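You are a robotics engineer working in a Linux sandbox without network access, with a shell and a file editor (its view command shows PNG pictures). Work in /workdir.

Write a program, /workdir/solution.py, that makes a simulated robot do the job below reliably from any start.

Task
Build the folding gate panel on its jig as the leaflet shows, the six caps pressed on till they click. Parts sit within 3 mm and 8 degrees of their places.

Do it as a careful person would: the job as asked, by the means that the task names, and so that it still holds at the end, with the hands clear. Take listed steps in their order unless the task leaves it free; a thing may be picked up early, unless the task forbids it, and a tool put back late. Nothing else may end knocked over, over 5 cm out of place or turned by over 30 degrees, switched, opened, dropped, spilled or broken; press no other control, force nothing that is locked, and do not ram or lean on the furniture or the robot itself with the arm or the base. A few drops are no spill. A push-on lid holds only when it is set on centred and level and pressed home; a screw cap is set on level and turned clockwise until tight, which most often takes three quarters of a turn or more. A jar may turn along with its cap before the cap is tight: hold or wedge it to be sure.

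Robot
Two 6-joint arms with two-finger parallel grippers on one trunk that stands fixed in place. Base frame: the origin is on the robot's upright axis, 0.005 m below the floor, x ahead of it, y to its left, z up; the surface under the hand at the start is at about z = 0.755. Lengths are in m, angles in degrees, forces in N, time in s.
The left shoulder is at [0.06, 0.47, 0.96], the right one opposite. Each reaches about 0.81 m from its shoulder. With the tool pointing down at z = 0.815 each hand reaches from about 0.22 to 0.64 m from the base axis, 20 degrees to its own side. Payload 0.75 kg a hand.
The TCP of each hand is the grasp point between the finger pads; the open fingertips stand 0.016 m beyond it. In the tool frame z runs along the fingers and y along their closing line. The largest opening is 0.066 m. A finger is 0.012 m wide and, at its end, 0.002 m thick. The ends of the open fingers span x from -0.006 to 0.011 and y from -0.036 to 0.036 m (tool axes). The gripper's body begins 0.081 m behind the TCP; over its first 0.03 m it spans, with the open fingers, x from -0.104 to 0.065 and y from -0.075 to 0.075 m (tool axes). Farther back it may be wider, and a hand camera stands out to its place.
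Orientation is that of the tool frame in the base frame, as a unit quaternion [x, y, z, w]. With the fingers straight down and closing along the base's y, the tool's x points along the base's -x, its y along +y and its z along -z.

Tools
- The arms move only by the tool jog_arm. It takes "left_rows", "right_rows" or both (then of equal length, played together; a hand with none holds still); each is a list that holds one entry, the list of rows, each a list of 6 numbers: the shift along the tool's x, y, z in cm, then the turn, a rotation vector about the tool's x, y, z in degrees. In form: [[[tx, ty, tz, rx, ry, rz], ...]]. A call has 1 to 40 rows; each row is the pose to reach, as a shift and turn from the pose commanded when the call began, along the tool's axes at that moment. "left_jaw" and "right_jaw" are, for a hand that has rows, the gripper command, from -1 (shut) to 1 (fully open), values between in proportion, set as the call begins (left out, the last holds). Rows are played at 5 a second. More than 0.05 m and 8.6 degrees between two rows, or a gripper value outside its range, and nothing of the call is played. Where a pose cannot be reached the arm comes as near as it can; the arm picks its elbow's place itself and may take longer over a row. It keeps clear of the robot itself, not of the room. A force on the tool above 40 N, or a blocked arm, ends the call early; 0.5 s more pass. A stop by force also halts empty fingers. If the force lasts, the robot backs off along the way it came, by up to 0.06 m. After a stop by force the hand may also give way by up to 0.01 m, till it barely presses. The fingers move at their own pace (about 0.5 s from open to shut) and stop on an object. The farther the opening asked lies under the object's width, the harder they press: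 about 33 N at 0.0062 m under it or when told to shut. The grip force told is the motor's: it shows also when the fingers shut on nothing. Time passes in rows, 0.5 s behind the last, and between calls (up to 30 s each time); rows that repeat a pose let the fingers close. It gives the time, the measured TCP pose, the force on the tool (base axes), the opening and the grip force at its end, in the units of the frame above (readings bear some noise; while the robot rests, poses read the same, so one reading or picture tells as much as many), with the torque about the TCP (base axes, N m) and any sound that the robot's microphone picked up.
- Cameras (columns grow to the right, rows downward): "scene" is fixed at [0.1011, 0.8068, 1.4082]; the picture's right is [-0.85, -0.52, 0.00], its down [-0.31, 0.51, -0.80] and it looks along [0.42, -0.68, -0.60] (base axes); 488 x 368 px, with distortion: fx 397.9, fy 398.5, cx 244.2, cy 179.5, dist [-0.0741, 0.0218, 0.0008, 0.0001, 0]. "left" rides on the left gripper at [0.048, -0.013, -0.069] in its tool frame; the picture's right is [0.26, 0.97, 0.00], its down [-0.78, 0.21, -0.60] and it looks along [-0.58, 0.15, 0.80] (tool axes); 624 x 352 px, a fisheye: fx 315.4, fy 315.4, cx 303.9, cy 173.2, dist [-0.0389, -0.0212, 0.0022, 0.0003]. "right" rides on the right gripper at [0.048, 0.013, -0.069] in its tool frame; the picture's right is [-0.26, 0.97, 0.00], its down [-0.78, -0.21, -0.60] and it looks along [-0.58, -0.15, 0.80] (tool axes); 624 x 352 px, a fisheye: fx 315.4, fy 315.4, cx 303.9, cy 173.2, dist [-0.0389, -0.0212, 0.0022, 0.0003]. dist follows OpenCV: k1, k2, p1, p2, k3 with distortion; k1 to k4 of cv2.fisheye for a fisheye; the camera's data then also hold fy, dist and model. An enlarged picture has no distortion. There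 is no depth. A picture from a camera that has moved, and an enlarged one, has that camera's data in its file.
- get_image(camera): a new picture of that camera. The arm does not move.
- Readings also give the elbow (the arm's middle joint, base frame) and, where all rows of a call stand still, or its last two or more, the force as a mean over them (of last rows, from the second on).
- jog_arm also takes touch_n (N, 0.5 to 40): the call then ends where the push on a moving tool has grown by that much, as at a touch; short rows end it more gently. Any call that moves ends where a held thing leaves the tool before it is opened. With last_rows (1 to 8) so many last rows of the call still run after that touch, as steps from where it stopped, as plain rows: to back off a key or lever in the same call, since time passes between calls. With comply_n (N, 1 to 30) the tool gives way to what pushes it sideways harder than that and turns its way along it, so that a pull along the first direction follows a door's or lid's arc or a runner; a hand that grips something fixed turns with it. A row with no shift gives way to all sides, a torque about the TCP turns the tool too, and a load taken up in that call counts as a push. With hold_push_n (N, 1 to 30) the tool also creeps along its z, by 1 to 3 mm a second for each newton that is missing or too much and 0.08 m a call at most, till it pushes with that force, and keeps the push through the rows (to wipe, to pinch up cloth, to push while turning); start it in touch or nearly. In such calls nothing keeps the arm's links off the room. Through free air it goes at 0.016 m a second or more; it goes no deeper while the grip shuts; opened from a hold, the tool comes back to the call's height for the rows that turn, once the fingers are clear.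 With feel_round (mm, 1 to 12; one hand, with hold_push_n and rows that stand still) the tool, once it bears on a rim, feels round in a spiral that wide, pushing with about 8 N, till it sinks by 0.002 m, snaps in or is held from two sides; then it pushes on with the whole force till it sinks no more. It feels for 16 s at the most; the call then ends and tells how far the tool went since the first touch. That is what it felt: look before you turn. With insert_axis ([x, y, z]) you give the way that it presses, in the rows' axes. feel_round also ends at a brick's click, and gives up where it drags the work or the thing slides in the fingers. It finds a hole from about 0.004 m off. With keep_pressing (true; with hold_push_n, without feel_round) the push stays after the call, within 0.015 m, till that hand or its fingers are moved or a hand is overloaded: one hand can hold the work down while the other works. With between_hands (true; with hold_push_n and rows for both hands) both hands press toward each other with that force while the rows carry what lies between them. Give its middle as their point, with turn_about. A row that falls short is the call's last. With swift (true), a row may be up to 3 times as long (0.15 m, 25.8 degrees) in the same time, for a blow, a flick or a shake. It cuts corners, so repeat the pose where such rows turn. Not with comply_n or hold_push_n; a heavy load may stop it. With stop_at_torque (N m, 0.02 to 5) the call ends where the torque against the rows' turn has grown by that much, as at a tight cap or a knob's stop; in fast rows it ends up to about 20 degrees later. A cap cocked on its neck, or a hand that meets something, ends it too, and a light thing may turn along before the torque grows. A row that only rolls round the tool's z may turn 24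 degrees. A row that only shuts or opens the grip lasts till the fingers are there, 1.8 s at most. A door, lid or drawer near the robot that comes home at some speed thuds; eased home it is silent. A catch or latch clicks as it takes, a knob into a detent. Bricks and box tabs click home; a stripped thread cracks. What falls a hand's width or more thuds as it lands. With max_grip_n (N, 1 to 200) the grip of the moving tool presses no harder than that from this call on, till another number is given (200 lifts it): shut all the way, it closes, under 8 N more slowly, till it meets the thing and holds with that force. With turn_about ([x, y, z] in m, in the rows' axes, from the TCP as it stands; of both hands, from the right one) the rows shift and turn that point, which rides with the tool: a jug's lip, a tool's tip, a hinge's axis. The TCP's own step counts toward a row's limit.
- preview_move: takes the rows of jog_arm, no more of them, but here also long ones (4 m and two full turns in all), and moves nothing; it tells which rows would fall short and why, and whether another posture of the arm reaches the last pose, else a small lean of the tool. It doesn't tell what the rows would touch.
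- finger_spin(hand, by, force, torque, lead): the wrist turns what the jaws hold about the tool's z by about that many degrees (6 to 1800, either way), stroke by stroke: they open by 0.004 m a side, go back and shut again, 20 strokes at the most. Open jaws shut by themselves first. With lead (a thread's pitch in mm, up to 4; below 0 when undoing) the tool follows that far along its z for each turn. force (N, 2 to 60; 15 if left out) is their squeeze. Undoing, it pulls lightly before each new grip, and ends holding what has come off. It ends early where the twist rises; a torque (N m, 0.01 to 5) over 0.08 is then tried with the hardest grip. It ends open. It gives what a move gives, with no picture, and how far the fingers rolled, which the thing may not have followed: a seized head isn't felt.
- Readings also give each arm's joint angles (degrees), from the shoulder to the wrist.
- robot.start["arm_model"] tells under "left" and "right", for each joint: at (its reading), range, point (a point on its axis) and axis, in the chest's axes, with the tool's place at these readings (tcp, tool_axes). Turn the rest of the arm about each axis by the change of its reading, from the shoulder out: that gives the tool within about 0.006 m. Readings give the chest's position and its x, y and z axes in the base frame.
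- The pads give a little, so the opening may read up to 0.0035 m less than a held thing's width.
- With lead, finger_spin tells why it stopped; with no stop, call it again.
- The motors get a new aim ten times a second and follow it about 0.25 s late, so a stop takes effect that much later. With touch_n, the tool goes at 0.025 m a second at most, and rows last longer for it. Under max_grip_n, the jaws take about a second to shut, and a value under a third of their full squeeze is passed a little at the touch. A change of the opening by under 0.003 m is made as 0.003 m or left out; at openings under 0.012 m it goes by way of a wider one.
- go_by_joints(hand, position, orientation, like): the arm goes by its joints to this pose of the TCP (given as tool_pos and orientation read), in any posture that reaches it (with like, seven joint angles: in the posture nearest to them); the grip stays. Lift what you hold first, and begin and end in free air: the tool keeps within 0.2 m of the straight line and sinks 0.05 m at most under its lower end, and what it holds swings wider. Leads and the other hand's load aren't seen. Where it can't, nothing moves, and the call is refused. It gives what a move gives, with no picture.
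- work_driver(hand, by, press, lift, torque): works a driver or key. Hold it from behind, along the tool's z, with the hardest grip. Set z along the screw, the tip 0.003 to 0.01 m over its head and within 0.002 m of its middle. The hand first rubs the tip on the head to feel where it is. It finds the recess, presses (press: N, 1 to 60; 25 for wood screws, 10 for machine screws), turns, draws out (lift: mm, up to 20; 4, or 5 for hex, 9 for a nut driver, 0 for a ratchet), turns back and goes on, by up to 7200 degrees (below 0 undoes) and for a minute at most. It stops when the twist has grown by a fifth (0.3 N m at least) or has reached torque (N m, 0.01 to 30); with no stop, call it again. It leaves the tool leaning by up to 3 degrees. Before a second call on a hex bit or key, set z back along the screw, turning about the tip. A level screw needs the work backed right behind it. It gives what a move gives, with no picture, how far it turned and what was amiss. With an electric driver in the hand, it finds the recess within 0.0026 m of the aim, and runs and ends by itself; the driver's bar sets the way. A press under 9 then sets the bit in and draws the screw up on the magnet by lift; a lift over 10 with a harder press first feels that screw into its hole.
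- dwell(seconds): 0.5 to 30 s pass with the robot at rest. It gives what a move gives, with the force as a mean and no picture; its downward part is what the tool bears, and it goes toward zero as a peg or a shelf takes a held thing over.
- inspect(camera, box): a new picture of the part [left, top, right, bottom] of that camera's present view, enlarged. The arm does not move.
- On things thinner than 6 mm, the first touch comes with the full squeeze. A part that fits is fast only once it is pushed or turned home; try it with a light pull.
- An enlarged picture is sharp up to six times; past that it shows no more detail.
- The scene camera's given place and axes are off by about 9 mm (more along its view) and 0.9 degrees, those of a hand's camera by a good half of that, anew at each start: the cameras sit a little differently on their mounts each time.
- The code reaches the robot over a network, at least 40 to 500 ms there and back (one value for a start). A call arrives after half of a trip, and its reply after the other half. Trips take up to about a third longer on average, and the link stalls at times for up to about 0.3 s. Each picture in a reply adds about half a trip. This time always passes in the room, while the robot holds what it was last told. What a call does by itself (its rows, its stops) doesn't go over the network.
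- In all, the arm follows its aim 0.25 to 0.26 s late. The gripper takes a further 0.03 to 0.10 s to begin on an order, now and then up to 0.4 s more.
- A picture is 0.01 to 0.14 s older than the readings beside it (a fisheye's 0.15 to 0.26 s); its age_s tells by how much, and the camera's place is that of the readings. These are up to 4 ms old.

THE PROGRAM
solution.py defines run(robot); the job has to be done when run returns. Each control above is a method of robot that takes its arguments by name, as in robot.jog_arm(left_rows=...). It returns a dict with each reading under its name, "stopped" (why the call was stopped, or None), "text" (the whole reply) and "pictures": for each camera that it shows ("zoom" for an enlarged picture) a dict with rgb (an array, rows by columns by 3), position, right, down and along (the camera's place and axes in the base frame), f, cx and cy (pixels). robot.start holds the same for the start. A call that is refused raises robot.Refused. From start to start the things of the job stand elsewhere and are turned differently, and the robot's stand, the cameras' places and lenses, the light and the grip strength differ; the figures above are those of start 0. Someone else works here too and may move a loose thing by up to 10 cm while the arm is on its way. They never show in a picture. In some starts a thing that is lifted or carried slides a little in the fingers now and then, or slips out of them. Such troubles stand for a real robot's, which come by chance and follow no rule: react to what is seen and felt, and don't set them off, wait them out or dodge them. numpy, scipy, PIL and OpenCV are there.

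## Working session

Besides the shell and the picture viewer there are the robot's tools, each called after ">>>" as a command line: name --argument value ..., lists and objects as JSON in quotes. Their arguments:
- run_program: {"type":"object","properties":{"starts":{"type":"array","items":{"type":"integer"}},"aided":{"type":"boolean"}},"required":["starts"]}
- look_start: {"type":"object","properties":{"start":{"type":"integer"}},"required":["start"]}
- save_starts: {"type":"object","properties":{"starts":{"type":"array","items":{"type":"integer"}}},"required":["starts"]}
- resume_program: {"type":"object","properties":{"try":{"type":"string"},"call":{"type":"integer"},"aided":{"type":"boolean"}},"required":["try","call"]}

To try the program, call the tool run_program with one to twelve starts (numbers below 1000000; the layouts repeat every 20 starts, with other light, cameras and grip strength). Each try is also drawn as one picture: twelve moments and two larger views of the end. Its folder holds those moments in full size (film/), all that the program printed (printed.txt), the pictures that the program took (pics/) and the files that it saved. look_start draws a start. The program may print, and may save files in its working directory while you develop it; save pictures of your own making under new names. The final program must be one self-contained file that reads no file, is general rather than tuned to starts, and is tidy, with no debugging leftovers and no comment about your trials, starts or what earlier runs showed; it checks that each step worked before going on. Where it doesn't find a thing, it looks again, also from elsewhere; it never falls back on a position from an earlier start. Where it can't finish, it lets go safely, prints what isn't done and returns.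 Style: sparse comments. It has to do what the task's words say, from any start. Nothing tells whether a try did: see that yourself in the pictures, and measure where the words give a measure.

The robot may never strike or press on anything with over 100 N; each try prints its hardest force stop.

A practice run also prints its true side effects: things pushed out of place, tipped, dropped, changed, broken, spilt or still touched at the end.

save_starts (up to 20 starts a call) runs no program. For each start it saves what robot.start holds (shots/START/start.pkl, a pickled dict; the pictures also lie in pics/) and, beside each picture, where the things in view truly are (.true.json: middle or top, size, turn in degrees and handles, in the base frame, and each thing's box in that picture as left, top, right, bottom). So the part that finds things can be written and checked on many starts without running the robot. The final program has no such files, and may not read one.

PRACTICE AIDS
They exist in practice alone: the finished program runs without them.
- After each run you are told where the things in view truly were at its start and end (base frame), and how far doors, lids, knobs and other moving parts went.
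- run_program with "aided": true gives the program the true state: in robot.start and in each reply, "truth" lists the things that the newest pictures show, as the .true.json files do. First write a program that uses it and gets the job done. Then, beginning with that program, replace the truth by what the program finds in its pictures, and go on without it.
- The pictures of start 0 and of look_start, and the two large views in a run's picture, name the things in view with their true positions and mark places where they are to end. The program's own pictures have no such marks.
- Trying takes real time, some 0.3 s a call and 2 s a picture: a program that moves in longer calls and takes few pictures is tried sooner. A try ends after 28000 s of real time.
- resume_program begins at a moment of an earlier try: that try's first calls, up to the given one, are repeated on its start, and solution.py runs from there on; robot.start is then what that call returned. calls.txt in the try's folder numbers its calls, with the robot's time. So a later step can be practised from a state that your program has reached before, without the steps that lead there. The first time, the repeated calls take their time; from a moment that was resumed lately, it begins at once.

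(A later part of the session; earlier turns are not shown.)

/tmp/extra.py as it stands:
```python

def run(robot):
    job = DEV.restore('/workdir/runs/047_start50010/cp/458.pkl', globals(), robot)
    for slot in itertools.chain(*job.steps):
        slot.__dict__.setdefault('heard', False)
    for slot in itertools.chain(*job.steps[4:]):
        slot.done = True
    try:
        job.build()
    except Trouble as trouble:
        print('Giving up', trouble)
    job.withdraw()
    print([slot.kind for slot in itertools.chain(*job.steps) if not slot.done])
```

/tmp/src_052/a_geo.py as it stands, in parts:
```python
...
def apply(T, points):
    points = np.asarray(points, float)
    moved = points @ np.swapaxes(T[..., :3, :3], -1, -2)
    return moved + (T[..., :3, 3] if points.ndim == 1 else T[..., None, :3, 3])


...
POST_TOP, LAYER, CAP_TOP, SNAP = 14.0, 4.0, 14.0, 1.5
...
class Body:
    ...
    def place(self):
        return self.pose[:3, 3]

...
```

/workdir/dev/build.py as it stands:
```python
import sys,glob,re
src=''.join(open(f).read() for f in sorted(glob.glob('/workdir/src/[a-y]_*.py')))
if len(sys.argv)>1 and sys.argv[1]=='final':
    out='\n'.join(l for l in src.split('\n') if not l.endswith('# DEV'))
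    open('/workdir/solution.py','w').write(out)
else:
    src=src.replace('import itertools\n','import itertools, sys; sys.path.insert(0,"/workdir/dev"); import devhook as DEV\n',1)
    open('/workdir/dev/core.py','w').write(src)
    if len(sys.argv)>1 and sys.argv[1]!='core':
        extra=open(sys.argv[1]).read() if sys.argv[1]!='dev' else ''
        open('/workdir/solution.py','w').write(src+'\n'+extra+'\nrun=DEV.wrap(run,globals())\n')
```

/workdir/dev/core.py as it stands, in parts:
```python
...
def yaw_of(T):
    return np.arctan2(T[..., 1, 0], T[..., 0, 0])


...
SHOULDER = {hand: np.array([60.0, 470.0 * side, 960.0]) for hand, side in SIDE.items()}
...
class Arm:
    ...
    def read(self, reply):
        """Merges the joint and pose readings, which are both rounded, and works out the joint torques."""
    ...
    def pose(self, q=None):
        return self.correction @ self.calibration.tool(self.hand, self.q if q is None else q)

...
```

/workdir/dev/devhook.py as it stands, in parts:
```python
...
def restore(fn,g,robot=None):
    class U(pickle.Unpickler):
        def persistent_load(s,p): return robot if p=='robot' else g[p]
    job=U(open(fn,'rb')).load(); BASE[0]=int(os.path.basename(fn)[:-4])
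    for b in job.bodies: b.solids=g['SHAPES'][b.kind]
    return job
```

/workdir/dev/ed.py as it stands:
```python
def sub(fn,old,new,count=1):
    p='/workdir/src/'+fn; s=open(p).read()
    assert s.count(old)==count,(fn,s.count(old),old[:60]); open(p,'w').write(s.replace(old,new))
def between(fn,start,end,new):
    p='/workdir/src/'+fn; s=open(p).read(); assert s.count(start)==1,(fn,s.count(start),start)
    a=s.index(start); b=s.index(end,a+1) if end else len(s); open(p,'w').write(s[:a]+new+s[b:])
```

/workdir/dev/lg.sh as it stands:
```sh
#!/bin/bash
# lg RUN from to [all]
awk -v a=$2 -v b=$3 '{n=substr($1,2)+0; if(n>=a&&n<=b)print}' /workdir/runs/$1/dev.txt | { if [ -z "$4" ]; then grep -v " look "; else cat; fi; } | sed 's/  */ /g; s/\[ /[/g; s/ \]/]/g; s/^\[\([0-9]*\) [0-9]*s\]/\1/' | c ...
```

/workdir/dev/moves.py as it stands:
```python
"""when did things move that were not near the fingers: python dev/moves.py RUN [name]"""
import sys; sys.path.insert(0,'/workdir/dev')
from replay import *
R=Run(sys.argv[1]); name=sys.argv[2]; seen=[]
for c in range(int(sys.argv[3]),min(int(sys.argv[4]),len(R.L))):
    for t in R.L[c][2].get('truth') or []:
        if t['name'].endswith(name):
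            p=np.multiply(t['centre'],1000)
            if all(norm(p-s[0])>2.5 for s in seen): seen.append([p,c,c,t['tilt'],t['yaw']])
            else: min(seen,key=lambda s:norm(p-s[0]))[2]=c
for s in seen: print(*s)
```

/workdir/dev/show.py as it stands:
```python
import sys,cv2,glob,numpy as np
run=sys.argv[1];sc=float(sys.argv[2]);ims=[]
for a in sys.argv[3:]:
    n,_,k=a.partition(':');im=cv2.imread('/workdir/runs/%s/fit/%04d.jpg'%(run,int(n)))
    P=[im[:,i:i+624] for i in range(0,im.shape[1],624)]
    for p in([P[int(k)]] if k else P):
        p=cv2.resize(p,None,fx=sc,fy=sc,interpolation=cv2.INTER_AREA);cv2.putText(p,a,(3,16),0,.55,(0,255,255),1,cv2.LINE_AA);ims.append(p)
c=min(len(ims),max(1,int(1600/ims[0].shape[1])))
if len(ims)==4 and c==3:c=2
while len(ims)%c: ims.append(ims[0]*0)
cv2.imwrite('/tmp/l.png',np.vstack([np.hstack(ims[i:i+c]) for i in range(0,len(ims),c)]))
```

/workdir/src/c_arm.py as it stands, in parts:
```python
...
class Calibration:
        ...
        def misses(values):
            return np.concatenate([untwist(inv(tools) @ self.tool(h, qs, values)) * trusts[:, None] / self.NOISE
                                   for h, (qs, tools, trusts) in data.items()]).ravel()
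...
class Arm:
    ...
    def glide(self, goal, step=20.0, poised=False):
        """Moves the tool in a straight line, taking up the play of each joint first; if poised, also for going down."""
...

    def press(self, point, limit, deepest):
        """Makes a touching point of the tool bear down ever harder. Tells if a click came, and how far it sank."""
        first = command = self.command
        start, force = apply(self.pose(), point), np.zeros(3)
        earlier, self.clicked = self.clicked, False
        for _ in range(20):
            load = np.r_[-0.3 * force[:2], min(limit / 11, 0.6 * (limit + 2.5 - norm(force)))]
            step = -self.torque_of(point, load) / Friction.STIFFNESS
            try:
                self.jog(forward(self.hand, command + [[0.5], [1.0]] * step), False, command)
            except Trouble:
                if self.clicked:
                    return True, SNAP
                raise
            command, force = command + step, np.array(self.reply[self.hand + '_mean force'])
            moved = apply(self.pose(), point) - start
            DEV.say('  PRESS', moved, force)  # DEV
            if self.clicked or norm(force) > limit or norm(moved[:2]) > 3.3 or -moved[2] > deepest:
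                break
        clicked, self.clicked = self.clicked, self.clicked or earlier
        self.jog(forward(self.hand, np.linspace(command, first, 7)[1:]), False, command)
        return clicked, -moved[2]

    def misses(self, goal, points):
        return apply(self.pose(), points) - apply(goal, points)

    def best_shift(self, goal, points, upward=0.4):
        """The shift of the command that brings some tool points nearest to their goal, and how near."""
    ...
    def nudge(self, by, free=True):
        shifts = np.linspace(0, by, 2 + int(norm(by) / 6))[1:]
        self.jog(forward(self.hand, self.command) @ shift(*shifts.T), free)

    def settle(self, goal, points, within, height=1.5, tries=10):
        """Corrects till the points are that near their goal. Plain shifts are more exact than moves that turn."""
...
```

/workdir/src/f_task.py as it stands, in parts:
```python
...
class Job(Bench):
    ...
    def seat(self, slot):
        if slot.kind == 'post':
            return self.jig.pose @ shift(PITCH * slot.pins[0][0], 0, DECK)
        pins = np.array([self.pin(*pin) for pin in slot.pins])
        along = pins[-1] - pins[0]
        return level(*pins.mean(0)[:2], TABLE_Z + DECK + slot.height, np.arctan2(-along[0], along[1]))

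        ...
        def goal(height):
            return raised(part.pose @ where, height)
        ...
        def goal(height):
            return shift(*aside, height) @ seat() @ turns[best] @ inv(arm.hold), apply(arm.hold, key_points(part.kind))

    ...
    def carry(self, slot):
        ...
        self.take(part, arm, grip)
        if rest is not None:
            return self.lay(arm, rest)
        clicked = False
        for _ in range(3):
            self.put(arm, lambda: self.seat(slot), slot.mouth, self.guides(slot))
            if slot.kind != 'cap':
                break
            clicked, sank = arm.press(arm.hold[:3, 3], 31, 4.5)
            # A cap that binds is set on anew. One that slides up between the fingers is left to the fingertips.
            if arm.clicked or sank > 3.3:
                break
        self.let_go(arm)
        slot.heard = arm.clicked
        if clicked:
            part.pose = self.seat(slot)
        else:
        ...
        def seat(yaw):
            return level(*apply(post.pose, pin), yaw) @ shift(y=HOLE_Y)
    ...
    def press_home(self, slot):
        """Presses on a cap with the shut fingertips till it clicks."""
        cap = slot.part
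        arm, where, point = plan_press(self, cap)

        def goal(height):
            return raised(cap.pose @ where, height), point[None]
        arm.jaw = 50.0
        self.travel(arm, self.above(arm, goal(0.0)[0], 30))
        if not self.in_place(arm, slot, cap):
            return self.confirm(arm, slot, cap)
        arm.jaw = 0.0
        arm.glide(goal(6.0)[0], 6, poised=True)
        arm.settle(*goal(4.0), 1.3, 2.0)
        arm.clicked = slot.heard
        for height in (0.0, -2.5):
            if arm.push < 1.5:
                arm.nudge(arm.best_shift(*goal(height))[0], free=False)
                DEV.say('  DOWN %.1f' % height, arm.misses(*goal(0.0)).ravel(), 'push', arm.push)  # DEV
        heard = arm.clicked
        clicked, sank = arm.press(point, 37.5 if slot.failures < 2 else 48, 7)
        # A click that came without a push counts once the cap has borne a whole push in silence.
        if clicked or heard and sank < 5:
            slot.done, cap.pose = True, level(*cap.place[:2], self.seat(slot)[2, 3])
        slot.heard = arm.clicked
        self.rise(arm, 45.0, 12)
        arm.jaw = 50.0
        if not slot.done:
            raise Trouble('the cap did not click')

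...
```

```bash
cd /workdir && cat src/e_plan.py
```

```text
# ---------------------------------------------------------------- planning

AJAR, OPEN, GAPING = 22.0, 28.0, 44.0
RELAY = 3.0
TILTS = np.array([-45, -35, -20, -10, 0, 10, 20, 27, 35, 40, 45]) * DEG
# The fingers' lowest corner over the foot of a part: as liked, and at most.
DEPTH = {'post': (3.0, 7.0), 'slat': (-4.0, 0.8), 'spacer': (-3.0, 0.8), 'cap': (3.0, 6.0)}
MOST_DROP = {'post': 2.0, 'slat': 5.0, 'spacer': 7.0, 'cap': 1.5}
# A part that is let go leaning like this falls on to its foot.
LEANING = shift(z=3.0) @ spin('y', 20 * DEG)
ROLLS = {'post': (4, 9, 14, 20), 'slat': (3, 7)}


def wireframe(solid, count):
    return np.linspace(*solid.points[solid.edges[:, :2].T], count).reshape(-1, 3)


def hand_cloud(*openings):
    """Points on the hand. On its lower faces they are so close that no pin fits between them."""
    clouds = [wireframe(Solid(points, UNSEEN), 7) for points in PALM]
    sheets = [(np.reshape(PALM[2], (2, 4, 3)), 8, (11, 5))]
    for side, edge in itertools.product((-1, 1), (0, 1)):
        shut, wide = [np.reshape(finger_piece(FINGER, side, opening), (-1, 2, 2, 3)) for opening in openings]
        sheets.append(((shut[:, edge, 0], wide[:, edge, 1]), 5, (7, 6, 2, 6)))
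        clouds.append([shut[0, :, 0].mean(0), wide[0, :, 1].mean(0)])
    for borders, columns, rows in sheets:
        lines = np.linspace(*borders, columns)
        clouds += [np.linspace(lines[:, k], lines[:, k + 1], count).reshape(-1, 3) for k, count in enumerate(rows)]
    return np.unique(np.concatenate(clouds).round(1), axis=0)


HANDS = {AJAR: hand_cloud(17, AJAR), OPEN: hand_cloud(17, OPEN), GAPING: hand_cloud(34, GAPING)}


def grips(kind):
    """Tool poses in the axes of a part, and their costs. Steep ones are for a part that lies on its side."""
    tools = tool_pose(0, 0, 0, 90 * DEG, TILTS)
    height = DEPTH[family(kind)][0] - apply(tools, [[FINGER[0, 1], 0, 16], [FINGER[0, 2], 0, 16]])[..., 2].min(-1)
    ahead = (3.1 - 5.5 * np.sin(2 * TILTS)) * np.cos(TILTS) + 16 * np.sin(TILTS)
    found = [(shift(0, offset - ahead, height) @ tools, (offset / 30) ** 2)
             for offset in (range(-60, 61, 12) if is_bar(kind) else [0])]
    pinch = shift(-3.1, 0, -13.3)
    if kind == 'spacer':
        found += [(tool_pose(0, 0, 2, 90 * DEG, TILTS + side * DEG) @ pinch, 1) for side in (-90, 90)]
        found += [(shift(z=2.0) @ spin('x', np.add(side, [-20, 0, 20]) * DEG) @ raised(pinch, -3.5), 4)
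                  for side in (-90, 90)]
    if kind == 'cap':
        found += [(tool_pose(0, 0, z, 90 * DEG, TILTS + side * DEG) @ pinch, cost)
                  for side, z, cost in ((-90, 7, 0), (90, 7, 0), (-90, 10, 0.75), (90, 10, 0.75), (180, 7, 1))]
        found.append((shift(z=7.0) @ spin('x', np.array([-90, 90]) * DEG) @ pinch, 4))
    if kind == 'post':
        found += [(inv(side) @ poses, 4) for side in (on_its_side(kind)[0], on_its_side(kind)[0] @ spin('z', np.pi))
                  for poses, _ in found[2::3]]
        found += [(tool_pose(0, y, 23.5, 0, TILTS + side * DEG) @ pinch, 6)
                  for side in (-90, 0, 90) for y in (-PIN_Y, PIN_Y)]
    return np.concatenate([poses for poses, _ in found]), np.array([cost for poses, cost in found for _ in poses])


def by_the_pin(grip):
    return abs(grip[..., 1, 1]) > 0.5


def rolled(pose, angle=65 * DEG):
    """A post that lies on its side, rolled back toward its foot."""
    side = np.sign(pose[2, 0])
    return pose @ shift(-7.9 * side) @ spin('y', side * angle) @ shift(7.9 * side)


def stances(kind):
    """The ways in which a part can be turned and still be the same, with their costs; a bar may also roll a little."""
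    if is_bar(kind):
        rolls = np.multiply(ROLLS[family(kind)], DEG)
        yaw, roll = [g.ravel() for g in np.meshgrid([0, np.pi], np.r_[0, rolls, -rolls])]
        return spin('z', yaw) @ spin('y', roll), 6 * abs(roll) / rolls[-1]
    return spin('z', np.arange(0, 360, 10) * DEG), np.zeros(36)


class Space:
    """The room for the hand around a part."""

    def __init__(self, bench, part, opening=OPEN):
        self.bench, self.part, self.opening, self.hand = bench, part, opening, HANDS[opening]
        self.relief = Relief([b for b in bench.bodies if b is not part], 2 if opening == OPEN else 0)

    def rate(self, arm, tools, most_lift, sight=0.5, spare=0.0):
        """The cost of working at these tool poses, and how far each must be raised to clear what lies there."""
        cost, lift = np.full(tools.shape[:-2], np.inf), np.zeros(tools.shape[:-2])
        near = (tools[..., 2, 2] < -0.6) & (abs(tools[..., 2, 1]) < 0.4)
        q = arm.joints(tools[near])
        room = np.minimum(joint_room(arm.hand, q), arm.room(raised(tools[near], 45.0)) + 3 * DEG)
        room += self.bench.daring + spare
        near[near], q, room = room > 0, q[room > 0] / DEG, room[room > 0]
        if near.any():
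            points = apply(tools[near], self.hand)
            margin = np.clip(0.7 + 0.1 * (10 - self.hand[:, 2]), 0.7, 7 if self.opening == OPEN else 1)
            lift[near] = np.maximum(0, (self.relief.under(points) + margin - points[..., 2]).max(-1))
            aslant = abs(np.arcsin(tools[near][:, 2, 0]) - 30 * DEG) / (25 * DEG)
            cost[near] = (np.exp(-room / (3 * DEG)) + (np.maximum(0, -q[:, 2] - 25) / 20) ** 2
                          + np.maximum(0, -q[:, 2] - 51) + (np.maximum(0, 30 - q[:, 4]) / 12) ** 2
                          + 0.3 * intrusion(self.bench, points) + 0.1 * lift[near]
                          + sight * aslant ** 1.5 + 3 * abs(tools[near][:, 2, 1]))
            for failed in self.bench.mishaps:
                cost[near] += 3 * np.exp(-norm((tools[near] - failed)[:, :2] / [0.3, 0.3, 0.3, 25], axis=(1, 2)) ** 2)
        cost[lift > most_lift] = np.inf
        return cost, lift

    def options(self, arm, pose, purpose, chosen):
        """For each grip, the cost, the stance and the lift of the best way to take, lay or fit the part at a pose."""
        kind = family(self.part.kind)
        turns, extra = stances(kind)
        most = np.ptp(DEPTH[kind]) if purpose == 'take' else MOST_DROP[kind]
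        lying = abs(pose[2, 2]) < 0.7
        cost, lift = self.rate(arm, pose @ turns @ chosen[:, None], 0.5 if lying else most,
                               2.0 if purpose == 'fit' else 0.5)
        swings = (extra > 0) | (lying and purpose == 'lay')
        cost += np.where(by_the_pin(chosen)[:, None], np.where(swings, np.inf, 6.0 * (purpose == 'fit')), extra)
        best = np.arange(len(chosen)), cost.argmin(1)
        return cost[best], turns[best[1]], lift[best]


def rests(bench, part):
    """Poses on the jig and the trays where a part can lie level for a while, to be taken anew."""
    others = [b for b in bench.bodies if b is not part]
    exact, wide = Relief(others), Relief(others, 14 if is_bar(part.kind) else 18)
    half = part.solids[0].points[:, 1].max()
    line = np.linspace(-half, half, 57) if is_bar(part.kind) else np.zeros(1)
    places = [(x, y, yaw * DEG) for x in np.linspace(-1, 1, 9) for y in np.linspace(-1, 1, 7)
              for yaw in np.arange(0, 180, 22.5 if is_bar(part.kind) else 180)]
    poses = []
    for board, (x, y, yaw) in itertools.product(bench.all('jig', 'tray'), places):
        pose = board.pose @ level(*(board.solids[0].points.max(0)[:2] - 25) * [x, y], 0, yaw)
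        points = apply(pose, np.outer(line, [0, 1, 0]))
        top = wide.under(points).max()
        borne = line[exact.under(points) > top - 0.5]
        flat = top < TABLE_Z + DECK + 1
        if len(borne) and (flat or family(part.kind) == 'slat' and top < TABLE_Z + DECK + 23) and (
                not is_bar(part.kind) or borne.min() < -40 and borne.max() > 40):
            poses.append(raised(pose, top - TABLE_Z))
    return poses


class Planner:
    """Weighs the ways to bring a part to a goal, at once or by laying it down and taking it anew."""

    def __init__(self, bench, part):
        self.bench, self.part, (self.grips, self.dislike) = bench, part, grips(part.kind)
        self.space = Space(bench, part)
        self.take = self.costs(part.pose, 'take')
        if not np.isfinite(self.take.min()):
            self.take = self.costs(part.pose, 'take', Space(bench, part, AJAR))
        self.take += part.failures + RELAY * (3 * part.toppled + 2 * (not bench.jig.bears(part)))

    def costs(self, pose, purpose, space=None):
        """By arm and grip."""
        return self.dislike / 2 + [(space or self.space).options(arm, pose, purpose, self.grips)[0]
                                   for arm in self.bench.arms]

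    def best(self, last, stops):
        """The costs of the first carry, and its stop if any, given the costs of the last putting down."""
        total, rest = self.take + last, None
        for pose in stops:
            first = self.take + self.costs(pose, 'lay') + (1 + self.part.moves) * RELAY
            if first.min() + last.min() < total.min():
                both = first + (self.costs(pose, 'take') + last).min()
                if both.min() < total.min():
                    total, rest = both, pose
        return total, rest

    def stand_up(self):
        """The same for setting a part upright that lies on its side."""
        spots = rests(self.bench, self.part)
        spots = np.array(spots[::len(spots) // (60 if is_bar(self.part.kind) else 10) + 1] or [np.eye(4)])[:, None]
        as_it_lies = spots[:, 0] @ shift(z=self.part.solids[0].middle[2]) @ shift(*-self.part.middle) @ self.part.pose
        upright = ([rolled(self.part.pose)] if self.part.kind == 'post' else
                   (spots @ headings(self.part.kind) @ LEANING).reshape(-1, 4, 4))
        last = np.array([self.costs(pose, 'lay') for pose in upright])
        total, rest = self.best(last.min(0), (spots @ on_its_side(self.part.kind)).reshape(-1, 4, 4))
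        if not np.isfinite(total.min()):
            return min([(self.take + self.costs(pose, 'lay'), pose) for pose in as_it_lies], key=lambda t: t[0].min())
        return total, upright[last.reshape(len(last), -1)[:, total.argmin()].argmin()] if rest is None else rest


def plan(bench, parts, goal):
    """The next carry toward a goal: (part, arm, grip, where to lay it down on the way or None)."""
    planners = [Planner(bench, part) for part in parts]
    last = {planner: planner.costs(goal, 'fit') for planner in planners}
    planner = min(planners, key=lambda p: (p.take + last[p]).min())
    total, rest = planner.take + last[planner], None
    handiest = min(planners, key=lambda p: p.take.min() + p.part.moves)
    if total.min() > handiest.take.min() + last[handiest].min() + RELAY:
        relay = (handiest.stand_up() if handiest.part.toppled else
                 handiest.best(last[handiest], rests(bench, handiest.part)))
        if relay[0].min() < total.min():
            planner, (total, rest) = handiest, relay
    if not np.isfinite(total.min()):
        raise NoWay(f'no arm can bring a {planner.part.kind} to its place')
    arm, grip = np.unravel_index(total.argmin(), total.shape)
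    DEV.say('PLAN', planner.part.kind, bench.arms[arm].hand, 'tilt %.0f off %.0f%s cost' % (np.arctan2(planner.grips[grip][2, 0], -planner.grips[grip][2, 2]) / DEG, apply(planner.grips[grip], TIPS[0])[1], 'pin' * bool(by_the_pin(planner.grips[grip]))), total.min(), '' if rest is None else 'rest %s' % untwist(inv(bench.jig.pose) @ rest)[[0, 1, 2, 5]])  # DEV
    return planner.part, bench.arms[arm], planner.grips[grip], rest


def plan_press(bench, cap):
    """The arm, the tool's pose in the cap's axes and the point of the fingertips with which to press on a cap."""
    tilt, heading = [g.ravel() for g in np.meshgrid(np.r_[TILTS[TILTS > 0], 50 * DEG], np.arange(0, 360, 10) * DEG)]
    point = np.array([FINGER[0, 1], 0, FINGER[0, 0]])
    poses = tool_pose(0, 0, CAP_TOP, heading, tilt) @ shift(*-point)
    space, costs = Space(bench, cap), []
    for arm in bench.arms:
        q = np.nan_to_num(arm.joints(cap.pose @ poses))
        costs.append(space.rate(arm, cap.pose @ poses, 0.0, 0.0)[0] + abs(tilt - 20 * DEG) + abs(q[:, 3])
                     + 0.5 * abs(q - arm.q).max(1))
    if not np.isfinite(np.min(costs)):
        raise Trouble('no arm can press on the cap')
    arm, best = np.unravel_index(np.argmin(costs), np.shape(costs))
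    DEV.say('PLAN press', bench.arms[arm].hand, 'tilt %.0f cost %.1f' % (tilt[best] / DEG, np.min(costs)))  # DEV
    return bench.arms[arm], poses[best], point


def handles(bench, board):
    """Where a board can be held: the jig by its nests, a tray by its rails or bare pegs."""
    if board is bench.jig:
        return [np.array([x, y, DECK]) for x in (-PITCH, 0, PITCH) for y in (-104, 104)]
    spots = [np.r_[solid.middle[:2] + [x, 0], TRAY] for solid in board.solids[1:]
             for x in (range(-60, 61, 20) if board.kind == 'slat tray' else [0])]
    return [place for place in spots if not bench.taken('spacer', board.pose @ shift(*place))]


def small_moves(bench, board, shortfall):
    """The small moves of a board that lessen the shortfall of its pose: (handle, motion in its axes, cost)."""
    pulls, before = turned([(length, 0) for length in range(12, 90, 8)]), shortfall(board.pose)
    for handle, pull, swing in itertools.product(handles(bench, board), pulls, (1, 0.5, 0)):
        # Left to itself, a board trails behind its handle and turns as it does so.
        turn = np.cross(handle, pull)[2] / (handle @ handle + 100 ** 2)
        moved = level(*handle + pull, swing * turn) @ shift(*-handle)
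        if norm(moved[:3, 3]) < 38 and abs(yaw_of(moved)) < 20 * DEG:
            after = shortfall(board.pose @ moved)
            if after < before - 10:
                yield handle, moved, max(after, 0) / 2 + norm(pull) / 50 + 60 * (1 - swing) * abs(turn)


def plan_drag(bench, arm, board, moves):
    """The best of some moves of a board that keep it off the others: (handle, motion, tool pose in its axes)."""
    space = Space(bench, None, GAPING if board is bench.jig else AJAR)
    others = Relief([other for other in bench.all('jig', 'tray') if other is not board], 4)
    rim = wireframe(board.solids[0], 25)
    turns = spin('z', np.multiply({'jig': (0, 180), 'slat tray': (90, 270)}.get(board.kind, range(0, 360, 10)), DEG))
    holds = (turns[:, None] @ raised(grips('cap')[0][:len(TILTS)], -1.0)).reshape(-1, 4, 4)
    least, best = np.inf, None
    for handle, moved, extra in sorted(moves, key=lambda move: move[2]):
        if extra < least and others.under(apply(board.pose @ moved, rim)).max() == TABLE_Z:
            tools = shift(*handle) @ holds
            first, last = board.pose @ tools, board.pose @ moved @ tools
            cost = (extra + space.rate(arm, first, 0)[0] + space.rate(arm, last, 40)[0]
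                    + 3 * np.nan_to_num(abs(arm.joints(first) - arm.joints(last)).max(1)))
            if cost.min() < least:
                least, best = cost.min(), (handle, moved, tools[cost.argmin()])
    if not best:
        raise NoWay(f'the {board.kind} cannot be moved')
    DEV.say('PLAN shift', board.kind, least, untwist(best[1])[[0, 1, 5]], 'by', best[0])  # DEV
    return best
```

```bash
cd /workdir && python dev/moves.py 052_start50012 cap 560 1111; python dev/show.py 052_start50012 1 577:0 577:1 592:0 592:1
```

```text
[ 356. -458.  770.] 560 799 0 -112.0
[ 417. -424.  770.] 560 641 0 -81.0
[ 448. -464.  770.] 560 710 0 -68.0
[ 469. -418.  770.] 560 678 0 -4.0
[ 409. -463.  770.] 560 764 0 12.0
[ 416. -424.  810.] 642 644 0 -81.0
[ 415. -424.  852.] 645 645 1 -81.0
[ 352. -166.  855.] 646 648 0 -41.0
[ 337. -150.  812.] 649 651 1 -41.0
[ 337. -151.  807.] 652 654 1 -41.0
[ 337. -150.  804.] 655 656 1 -41.0
[ 338. -150.  798.] 657 664 1 -41.0
[ 338. -149.  795.] 665 1110 0 -41.0
[ 469. -419.  810.] 679 681 0 -4.0
[ 468. -420.  851.] 682 682 0 -4.0
[458.   3. 857.] 683 685 1 -24.0
[466.  19. 814.] 686 688 1 -24.0
[465.  18. 808.] 689 689 1 -24.0
[465.  18. 805.] 690 691 1 -24.0
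[465.  18. 799.] 692 695 1 -24.0
[466.  18. 796.] 696 1110 2 -24.0
[ 449. -464.  811.] 711 713 0 -68.0
[ 449. -464.  852.] 714 714 0 -68.0
[ 578. -170.  857.] 715 717 0 -87.0
[ 588. -157.  812.] 718 720 1 -88.0
[ 588. -156.  806.] 721 738 1 -88.0
[ 587. -156.  803.] 723 739 1 -88.0
[ 589. -154.  802.] 729 730 1 -89.0
[ 588. -154.  798.] 731 750 1 -88.0
[ 594. -151.  820.] 732 732 2 -88.0
[ 586. -158.  808.] 733 736 1 -88.0
[ 587. -155.  795.] 751 1110 1 -88.0
[ 409. -464.  810.] 765 767 0 12.0
[ 408. -464.  853.] 768 768 0 11.0
[352.   6. 859.] 769 771 0 42.0
[341.  20. 813.] 772 774 1 42.0
[342.  20. 808.] 775 776 1 42.0
[340.  19. 804.] 777 778 0 42.0
[341.  20. 800.] 779 782 0 42.0
[341.  21. 797.] 783 1110 0 42.0
[ 357. -460.  811.] 800 802 1 -112.0
[ 356. -459.  851.] 803 803 0 -112.0
[ 470. -169.  855.] 804 806 1 -102.0
[ 461. -151.  812.] 807 809 0 -102.0
[ 461. -152.  806.] 810 810 0 -102.0
[ 461. -152.  803.] 811 812 0 -102.0
[ 462. -152.  797.] 813 1110 0 -102.0
```

View /workdir/runs/052_start50012/film.png

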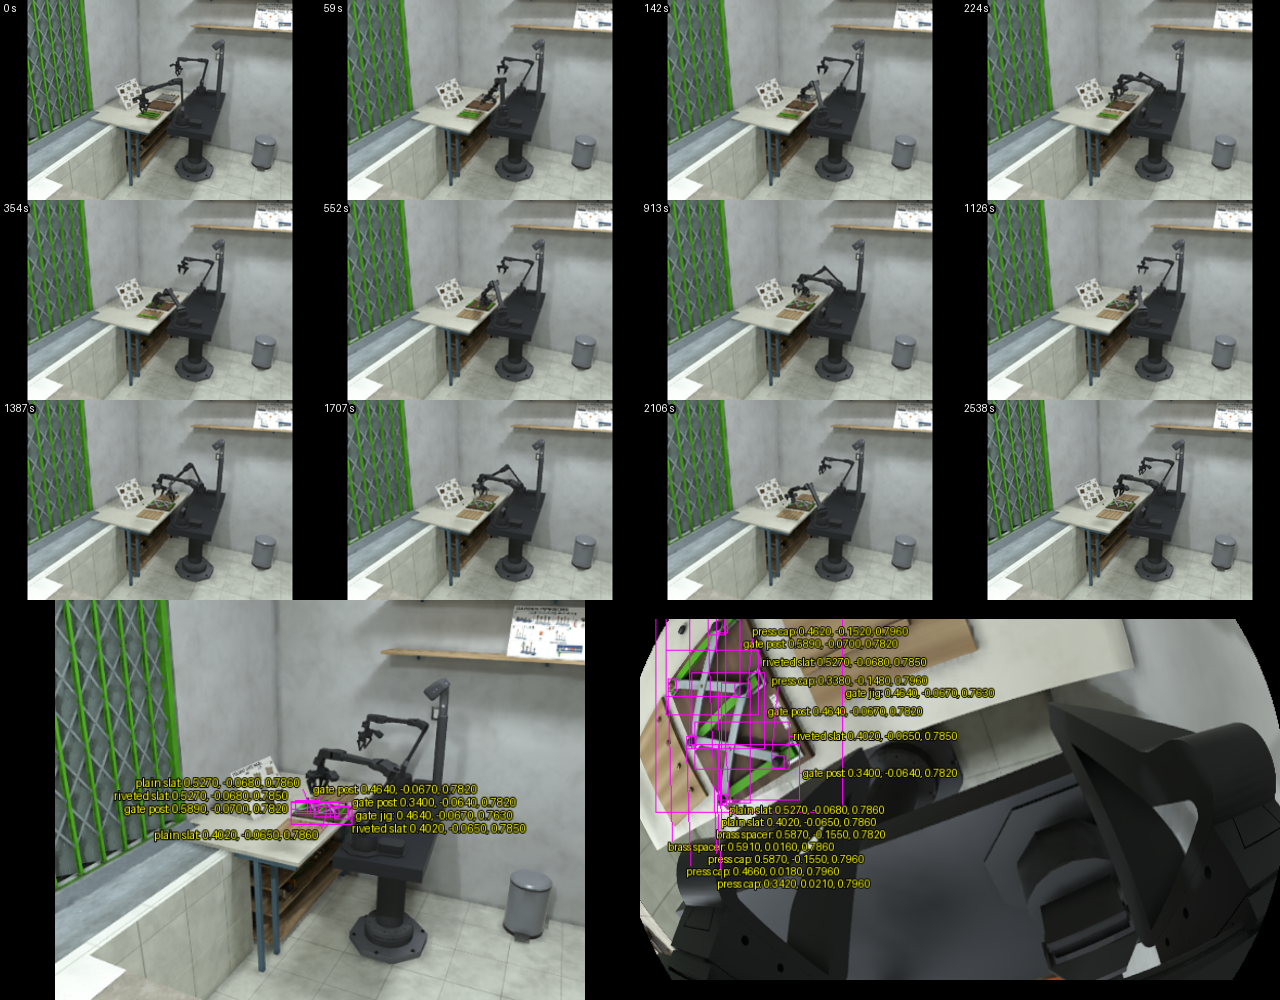

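```bash
cd /workdir && cat dev/resume_extra.py | head -40; ls runs/052_start50012 | head -20; grep -n "def checkpoint" -A18 dev/devhook.py; bash dev/lg.sh 052_start50012 600 630 all | head -30
```

```text
import sys
RUN,CP,STEPS=sys.argv[1],sys.argv[2],int(sys.argv[3]) if len(sys.argv)>3 else 6
open('/tmp/extra.py','w').write(f'''
def run(robot):
    job = DEV.restore('/workdir/runs/{RUN}/cp/{CP}.pkl', globals(), robot)
    for slot in itertools.chain(*job.steps):
        slot.__dict__.setdefault('heard', False)
    for slot in itertools.chain(*job.steps[{STEPS}:]):
        slot.done = True
    try:
        job.build()
    except Trouble as trouble:
        print('Giving up', trouble)
    job.withdraw()
    print([slot.kind for slot in itertools.chain(*job.steps) if not slot.done])
''')
import subprocess; subprocess.run(['python','/workdir/dev/build.py','/tmp/extra.py'])
calls.txt
cp
dev.txt
film
film.png
fit
log.pkl
pics
printed.txt
solution.py
50:def checkpoint(job):
51-    if not SAVE: return
52-    os.makedirs('cp',exist_ok=True)
53-    class P(pickle.Pickler):
54-        def persistent_id(s,o):
55-            if isinstance(o,Proxy): return 'robot'
56-            if isinstance(o,type) and G.get(o.__name__) is o and o.__name__ not in('Rotation',): return o.__name__
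57-    P(open('cp/%d.pkl'%(len(LOG)-1+BASE[0]),'wb')).dump(job)
58-BASE=[0]
59-def restore(fn,g,robot=None):
60-    class U(pickle.Unpickler):
61-        def persistent_load(s,p): return robot if p=='robot' else g[p]
62-    job=U(open(fn,'rb')).load(); BASE[0]=int(os.path.basename(fn)[:-4])
63-    for b in job.bodies: b.solids=g['SHAPES'][b.kind]
64-    return job
601 look l reach 4 match 955/1241 jig 0.81 0.72 cam [-0. 0.01 -0.13 0.09 0.03 0.01]
601 PUT 0.06 0.04/101 col 0.02 [0. 0.]
601 TROUBLE the cap does not lie as it should
604 look l reach 4 match 955/1257 jig 0.81 0.71 cam [-0.01 -0.01 0.03 0.01 -0.05 -0.]
604 PUT 0.10 0.02/102 col 0.02 [0. 0.]
608 look l reach 8 match 1045/1281 jig 0.86 0.78 cam [-0.47 0.23 0.59 0.13 0.15 0.05]
608 PLAN shift jig 0.85 [2.51 -19.35 0.03] by [0. -104. 14.5]
611 look l reach 8 match 1193/1468 jig 0.87 0.78 cam [-0.32 -0.11 -0.79 -0.14 0.33 0.09]
618 DRAG [-4.46 -10.2 0.24] 29.7
618 DRAG [-4.46 -10.2 0.24] 29.7
618 DRAG [-4.46 -10.2 0.24] 29.7
628 look r reach 8 match 1391/1537 jig 0.88 0.82 cam [-1.47 0.52 0.92 0. 0.07 0.18]
628 PLAN cap right tilt 27 off 3 cost 6.1 
```

```bash
cd /workdir && ls runs/052_start50012/cp | sort -n | tail -22 | tr '\n' ' '; cat > /tmp/c.py <<'E'
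import sys; sys.path.insert(0,'/workdir/dev')
import core, devhook, numpy as np
np.set_printoptions(precision=1,suppress=True)
for cp in sys.argv[2:]:
    job=devhook.restore('/workdir/runs/%s/cp/%s.pkl'%(sys.argv[1],cp),vars(core))
    print(cp)
    for b in job.bodies:
        if not getattr(b,'slot',None): print('  ',b.kind,b.place,'%.2f'%b.pose[2,2],'yaw %.0f'%np.degrees(core.yaw_of(b.pose)),[round(np.linalg.norm((b.place-s)[:2])) for s in core.SHOULDER.values()])
E
python /tmp/c.py 052_start50012 824 $(ls runs/052_start50012/cp | sort -n | tail -1 | cut -d. -f1)
```

```text
942.pkl 950.pkl 958.pkl 966.pkl 974.pkl 982.pkl 990.pkl 998.pkl 1006.pkl 1014.pkl 1022.pkl 1030.pkl 1038.pkl 1046.pkl 1054.pkl 1062.pkl 1070.pkl 1078.pkl 1086.pkl 1094.pkl 1102.pkl 1110.pkl 824
   jig [458.6 -61.1 755. ] 1.00 yaw -180 [664, 571]
   post tray [479.6 211.9 755. ] 1.00 yaw -89 [493, 801]
   slat tray [ 477.2 -358.7  755. ] 1.00 yaw -94 [928, 432]
   cap [678.1 -30.6 755. ] 1.00 yaw 0 [795, 758]
1110
   jig [470.1 -64.4 755. ] 1.00 yaw 179 [674, 577]
   post tray [494. 212. 755.] 1.00 yaw -90 [505, 808]
   slat tray [ 481.1 -357.8  755. ] 1.00 yaw -95 [929, 436]
   cap [688.4 -32.9 755. ] 1.00 yaw 0 [805, 765]
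```

```bash
cd /workdir && cat > /tmp/ps.py <<'E'
import glob,re,numpy as np
np.set_printoptions(precision=1,suppress=True,linewidth=200)
num=lambda s:[float(x) for x in re.findall(r'-?\d+\.?\d*',s)]
inf=[]
for f in sorted(glob.glob('runs/0[345]*/dev.txt')):
    if int(f[5:8])<32: continue
    seq=[];tip=None;miss=None;snap=False
    for l in open(f).read().split('\n'):
        if 'PLAN' in l: tip=l.split('PLAN')[1] if 'PLAN press' in l else (tip if seq else None)
        if 'DOWN' in l: miss=num(l.split('[')[2])[:3]
        if 'snap' in l: snap=True
        if 'PRESS' in l: seq.append(num(l.split('PRESS')[1])); cur=tip
        elif seq and 'heard' not in l and ' look ' not in l:
            s=np.array(seq); p=s[:,:3]+miss
            if cur: print(f[5:20],cur[7:22],'SNAP' if snap else '----','m0 %.1f'%np.hypot(*miss[:2]),np.hypot(p[:,0],p[:,1]),'F %.0f'%np.linalg.norm(s[-1,3:6]))
            else: inf.append((snap,miss[2],p[-1,2],np.hypot(p[:,0],p[:,1]).max(),np.linalg.norm(s[-1,3:6]),-s[-1,2],f[5:20],l[:6]))
            seq=[];snap=False
print(len(inf))
a=np.array([r[:6] for r in inf],float)
print('snap: miss z',np.percentile(a[a[:,0]>0,1],[1,50,90,99]),'end z',np.percentile(a[a[:,0]>0,2],[0,1,10,50,90,99]),'xy',np.percentile(a[a[:,0]>0,3],[50,90,99,100]))
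for r in inf:
    if not r[0]: print(r[6],r[7],'z0 %.1f zend %.1f xy %.1f F %.0f sank %.1f'%r[1:6])
E
python /tmp/ps.py
```

```text
032_start101/de right tilt 20 c SNAP m0 0.1 [0.5 1.7 1.7 1.1] F 28
032_start101/de right tilt 20 c SNAP m0 0.4 [0.6 0.6 0.6 0.9] F 17
032_start114/de right tilt 20 c SNAP m0 0.7 [1.9 2.1 2.1 1.2] F 30
032_start114/de right tilt 20 c SNAP m0 1.0 [1.6 1.4] F 13
032_start114/de right tilt 20 c SNAP m0 0.2 [0.6 1.3 1.2 0.6] F 32
032_start114/de right tilt 20 c ---- m0 0.5 [0.4 0.6 0.2 0.3 0.2 0.1 0.1] F 32
032_start114/de right tilt 20 c ---- m0 0.4 [0.6 0.7 0.6 0.5 0.5 0.7] F 32
032_start114/de right tilt 20 c ---- m0 0.9 [0.9 0.9 0.7 0.8 0.6 0.5] F 34
032_start114/de right tilt 20 c SNAP m0 0.7 [1.2 0.9 1.  1.  1.  0.4] F 39
033_start102/de right tilt 20 c SNAP m0 0.9 [1.2 1.  1.  1.1 1.1] F 35
033_start102/de right tilt 20 c SNAP m0 1.3 [1.3 1.2 1. ] F 18
033_start106/de left tilt 20 co SNAP m0 0.8 [1.6 1.4] F 16
033_start106/de right tilt 27 c SNAP m0 1.3 [2.3 1.2 1.1 1.7] F 25
033_start45/dev right tilt 20 c SNAP m0 2.9 [2.3 2.2 2.6 2.6 2.3] F 27
033_start45/dev right tilt 20 c SNAP m0 0.4 [0.7 0.7 0.9] F 18
033_start45/dev right tilt 20 c SNAP m0 0.9 [0.8 0.9 1.  1.2 1.2 1.1] F 33
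041_start29/dev right tilt 20 c SNAP m0 0.6 [0.7 0.7] F 23
041_start29/dev right tilt 20 c SNAP m0 2.1 [2.  2.3 2.8 2.3] F 13
041_start29/dev right tilt 20 c SNAP m0 0.3 [0.8 0.6 0.3] F 23
041_start5004/d right tilt 20 c SNAP m0 0.9 [0.6 1.  0.6] F 25
041_start5004/d right tilt 20 c SNAP m0 1.4 [1.6 1.4] F 16
044_start30010/ left tilt 40 co SNAP m0 0.8 [1.3 1.  0.8] F 21
044_start30010/ left tilt 40 co SNAP m0 0.9 [0.9 1.  0.8 0.8] F 19
044_start30012/ right tilt 40 c SNAP m0 2.3 [1.9 1.3 1.4 1.6 1.3] F 31
044_start30012/ right tilt 40 c ---- m0 0.5 [1.4 1.2 0.7 0.6 0.7 0.8 0.9 1.2] F 33
044_start30012/ right tilt 20 c SNAP m0 0.8 [1.  1.5 0.9] F 24
044_start30012/ right tilt 20 c SNAP m0 1.1 [2.2 1.8 1.  1.2] F 20
044_start30012/ right tilt 20 c SNAP m0 1.4 [1.2 1.8 1.5] F 24
044_start30012/ right tilt 20 c ---- m0 0.2 [1.1 1.  0.1 0.3 0.5 0.5 0.6] F 33
044_start30012/ right tilt 20 c SNAP m0 0.6 [1.4 1.3 0.7] F 22
044_start30012/ right tilt 20 c SNAP m0 2.3 [2.3 2.2 2.1 1.  0.5] F 19
044_start30013/ left tilt 20 co SNAP m0 1.6 [2.1 2.  1.6] F 22
044_start30013/ left tilt 20 co SNAP m0 0.5 [0.7 1. ] F 12
044_start30013/ left tilt 20 co SNAP m0 1.3 [1.8 1.5 1.7 1.3] F 29
044_start30013/ right tilt 20 c SNAP m0 1.0 [1.  0.9 0.8] F 24
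046_start40007/ left tilt 20 co SNAP m0 0.7 [0.8 0.2] F 19
046_start40007/ left tilt 20 co SNAP m0 0.8 [0.5 0.4 0.4] F 16
046_start40008/ left tilt 20 co SNAP m0 1.0 [1.2 1.8 1.9 1.5] F 32
046_start40014/ right tilt 20 c SNAP m0 1.7 [2.4 2.2 2.3 1.6] F 29
046_start40014/ right tilt 20 c SNAP m0 0.8 [0.8 0.5] F 15
046_start40014/ right tilt 20 c SNAP m0 1.2 [1.4 1.1 0.7] F 23
046_start40014/ right tilt 20 c ---- m0 0.5 [0.7 0.7 0.6 0.7 0.7 0.7 1.  1.1] F 33
046_start40014/ right tilt 20 c ---- m0 0.6 [1.2 1.1 1.1 1.  1.1 1.  0.8] F 33
046_start40014/ right tilt 20 c ---- m0 0.4 [0.9 0.8 0.9 0.8 0.7 0.8] F 33
046_start40014/ right tilt 20 c SNAP m0 0.9 [0.7 0.8 1.  1.  1.3] F 30
047_start30013/ left tilt 20 co SNAP m0 3.0 [2.7 1.9 1.8 1.4] F 22
047_start30013/ left tilt 20 co SNAP m0 0.9 [1.6 1.4 1.4] F 21
047_start30013/ left tilt 40 co SNAP m0 0.8 [0.7 0.9 0.6] F 22
047_start30013/ left tilt 40 co SNAP m0 0.8 [0.8 0.9 1.4] F 15
047_start50000/ right tilt 45 c SNAP m0 1.0 [2.5 2.1 1.2] F 23
047_start50000/ right tilt 45 c SNAP m0 0.3 [0.8 0.7 0.4] F 16
047_start50002/ right tilt 20 c SNAP m0 0.2 [0.3 0.2 1.4 1.1] F 27
047_start50002/ right tilt 20 c SNAP m0 0.7 [0.8 0.5 0.3] F 18
047_start50002/ right tilt 20 c ---- m0 1.2 [2.4 1.7 2.4 2.3 2.3] F 32
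051_start700120 right tilt 20 c SNAP m0 0.8 [1.3 0.6 1.1 1.3 1.1] F 34
051_start700120 right tilt 45 c ---- m0 2.4 [3.7 7.1] F 14
052_start50012/ right tilt 45 c ---- m0 2.1 [ 1.9  3.2  3.2  3.2 20.6] F 13
052_start70000/ right tilt 20 c SNAP m0 0.9 [1.4 1.5 1.5] F 22
052_start70008/ right tilt 45 c SNAP m0 1.1 [2.  2.5 1.6] F 24
052_start70008/ right tilt 45 c SNAP m0 1.8 [1.4 1.5 1.5 1.7] F 18
626
snap: miss z [-1.2  1.   1.8  2.9] end z [-5.5 -4.3 -2.5 -0.6  0.5  1.5] xy [1.3 2.  2.6 2.8]
032_start101/de [634 1 z0 0.1 zend -4.6 xy 1.7 F 25 sank 4.7
032_start114/de [620 1 z0 -0.5 zend -3.6 xy 1.0 F 32 sank 3.0
032_start114/de [647 1 z0 1.1 zend -1.3 xy 0.8 F 33 sank 2.5
032_start114/de [668 1 z0 0.1 zend -2.0 xy 1.0 F 34 sank 2.0
032_start114/de [788 1 z0 1.1 zend -0.7 xy 0.9 F 31 sank 1.8
032_start114/de [809 1 z0 0.4 zend -0.7 xy 1.2 F 34 sank 1.1
032_start114/de [833 1 z0 -0.1 zend -0.6 xy 1.2 F 32 sank 0.6
033_start102/de [815 1 z0 2.0 zend -1.4 xy 1.8 F 32 sank 3.4
033_start106/de [749 1 z0 0.5 zend -4.1 xy 1.6 F 24 sank 4.7
033_start106/de [876 1 z0 0.9 zend -2.5 xy 1.7 F 31 sank 3.4
033_start45/dev [793 1 z0 0.4 zend -3.3 xy 1.1 F 36 sank 3.7
033_start45/dev [924 1 z0 0.0 zend -2.7 xy 1.4 F 34 sank 2.8
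033_start45/dev [953 1 z0 0.2 zend -2.5 xy 1.0 F 32 sank 2.7
033_start45/dev [977 1 z0 0.2 zend -1.6 xy 1.0 F 35 sank 1.9
041_start29/dev [815 1 z0 0.2 zend -2.9 xy 1.2 F 33 sank 3.1
041_start29/dev [840 1 z0 -1.1 zend -4.1 xy 1.7 F 34 sank 3.0
041_start29/dev [866 1 z0 -0.3 zend -1.6 xy 1.8 F 31 sank 1.3
041_start29/dev [955 1 z0 0.5 zend -6.5 xy 0.9 F 23 sank 7.0
041_start5004/d [749 1 z0 2.0 zend -3.0 xy 1.1 F 22 sank 5.0
044_start30010/ [797 1 z0 1.4 zend -3.3 xy 1.4 F 30 sank 4.8
044_start30012/ [586 1 z0 -0.2 zend -4.1 xy 1.3 F 32 sank 3.9
044_start30012/ [738 1 z0 2.5 zend -2.7 xy 1.4 F 19 sank 5.2
044_start30013/ [855 1 z0 0.6 zend -7.2 xy 3.1 F 24 sank 7.8
044_start30013/ [991 1 z0 2.5 zend -2.0 xy 2.2 F 30 sank 4.6
044_start30013/ [1161  z0 1.5 zend -1.7 xy 2.2 F 33 sank 3.2
044_start30013/ [1183  z0 0.7 zend -1.3 xy 1.4 F 35 sank 2.0
044_start30013/ [1209  z0 -0.1 zend -0.5 xy 1.9 F 31 sank 0.4
046_start40007/ [746 1 z0 3.4 zend -1.3 xy 2.6 F 12 sank 4.7
046_start40008/ [659 1 z0 1.7 zend -2.9 xy 1.4 F 29 sank 4.7
046_start40014/ [627 1 z0 -0.9 zend -3.1 xy 0.7 F 33 sank 2.1
046_start40014/ [652 1 z0 0.9 zend 0.0 xy 1.5 F 36 sank 0.9
046_start40014/ [676 1 z0 2.5 zend -2.4 xy 1.4 F 8 sank 4.8
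046_start40014/ [856 1 z0 1.8 zend -1.5 xy 2.3 F 37 sank 3.3
047_start30013/ [613 1 z0 0.5 zend -3.7 xy 0.8 F 32 sank 4.2
047_start30013/ [812 1 z0 0.9 zend -3.6 xy 1.0 F 34 sank 4.5
047_start50000/ [747 1 z0 0.8 zend -2.2 xy 1.1 F 32 sank 3.0
047_start50000/ [773 1 z0 0.8 zend -2.3 xy 0.8 F 31 sank 3.1
047_start50000/ [802 1 z0 0.9 zend -2.4 xy 1.6 F 32 sank 3.2
047_start50002/ [761 1 z0 1.8 zend -1.6 xy 1.9 F 34 sank 3.5
047_start50002/ [922 1 z0 1.0 zend -3.0 xy 1.3 F 31 sank 4.1
051_start700120 [673 1 z0 1.8 zend -2.0 xy 1.3 F 33 sank 3.8
051_start700120 [802 1 z0 1.0 zend -1.3 xy 0.9 F 31 sank 2.3
051_start700120 [827 1 z0 -0.8 zend -2.6 xy 1.6 F 34 sank 1.8
051_start700120 [856 1 z0 0.5 zend -1.0 xy 2.1 F 35 sank 1.6
052_start50012/ [574 1 z0 4.4 zend -0.3 xy 0.8 F 5 sank 4.8
052_start70000/ [954 1 z0 2.2 zend -3.0 xy 0.4 F 9 sank 5.2
052_start70008/ [787 1 z0 1.2 zend -3.4 xy 1.2 F 22 sank 4.7
```

```bash
cd /workdir && python - <<'E'
import sys; sys.path.insert(0,'dev')
from ed import *
sub('c_arm.py','''    def press(self, point, limit, deepest):
        """Makes a touching point of the tool bear down ever harder. Tells if a click came, and how far it sank."""
        first = command = self.command
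        start, force = apply(self.pose(), point), np.zeros(3)
''','''    def press(self, point, place, limit, deepest):
        """Makes a point of the tool bear ever harder on a place. Tells if a click came, and how far it sank."""
        first = command = self.command
        start, force = np.r_[place[:2], min(apply(self.pose(), point)[2], place[2] + 1)], np.zeros(3)
''')
sub('c_arm.py',"norm(moved[:2]) > 3.3","norm(moved[:2]) > 2.9")
sub('f_task.py',"arm.press(arm.hold[:3, 3], 31, 4.5)","arm.press(arm.hold[:3, 3], apply(self.seat(slot), [0, 0, SNAP]), 31, 4.5)")
between('f_task.py','''        arm.jaw = 0.0
        arm.glide(goal(6.0)[0], 6, poised=True)''','''        # A click that came without a push''','''        arm.jaw, arm.clicked = 0.0, slot.heard
        for _ in range(4):
            arm.glide(goal(6.0)[0], 6, poised=True)
            arm.settle(*goal(4.0), 1.3, 2.0)
            for height in (0.0, -2.5):
                if arm.push < 1.5:
                    arm.nudge(arm.best_shift(*goal(height))[0], free=False)
                    DEV.say('  DOWN %.1f' % height, arm.misses(*goal(0.0)).ravel(), 'push', arm.push)  # DEV
            if norm(arm.misses(*goal(0.0))[:, :2]) < 1.6:
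                break
        heard = arm.clicked
        clicked, sank = arm.press(point, apply(cap.pose @ where, point), 37.5 if slot.failures < 2 else 48, 7)
''')
E
grep -n "def apply" -A6 src/a_geo.py; sed -n '/def press_home/,/def lay_down/p' src/f_task.py; grep -n "SNAP" src/a_geo.py
```

```text
62:def apply(T, points):
63-    points = np.asarray(points, float)
64-    moved = points @ np.swapaxes(T[..., :3, :3], -1, -2)
65-    return moved + (T[..., :3, 3] if points.ndim == 1 else T[..., None, :3, 3])
66-
67-
68-def wrap(angle, period=2 * np.pi):
    def press_home(self, slot):
        """Presses on a cap with the shut fingertips till it clicks."""
        cap = slot.part
        arm, where, point = plan_press(self, cap)

        def goal(height):
            return raised(cap.pose @ where, height), point[None]
        arm.jaw = 50.0
        self.travel(arm, self.above(arm, goal(0.0)[0], 30))
        if not self.in_place(arm, slot, cap):
            return self.confirm(arm, slot, cap)
        arm.jaw, arm.clicked = 0.0, slot.heard
        for _ in range(4):
            arm.glide(goal(6.0)[0], 6, poised=True)
            arm.settle(*goal(4.0), 1.3, 2.0)
            for height in (0.0, -2.5):
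                if arm.push < 1.5:
                    arm.nudge(arm.best_shift(*goal(height))[0], free=False)
                    DEV.say('  DOWN %.1f' % height, arm.misses(*goal(0.0)).ravel(), 'push', arm.push)  # DEV
            if norm(arm.misses(*goal(0.0))[:, :2]) < 1.6:
                break
        heard = arm.clicked
        clicked, sank = arm.press(point, apply(cap.pose @ where, point), 37.5 if slot.failures < 2 else 48, 7)
        # A click that came without a push counts once the cap has borne a whole push in silence.
        if clicked or heard and sank < 5:
            slot.done, cap.pose = True, level(*cap.place[:2], self.seat(slot)[2, 3])
        slot.heard = arm.clicked
        self.rise(arm, 45.0, 12)
        arm.jaw = 50.0
        if not slot.done:
            raise Trouble('the cap did not click')

    def lay_down(self, arm):
128:POST_TOP, LAYER, CAP_TOP, SNAP = 14.0, 4.0, 14.0, 1.5
```

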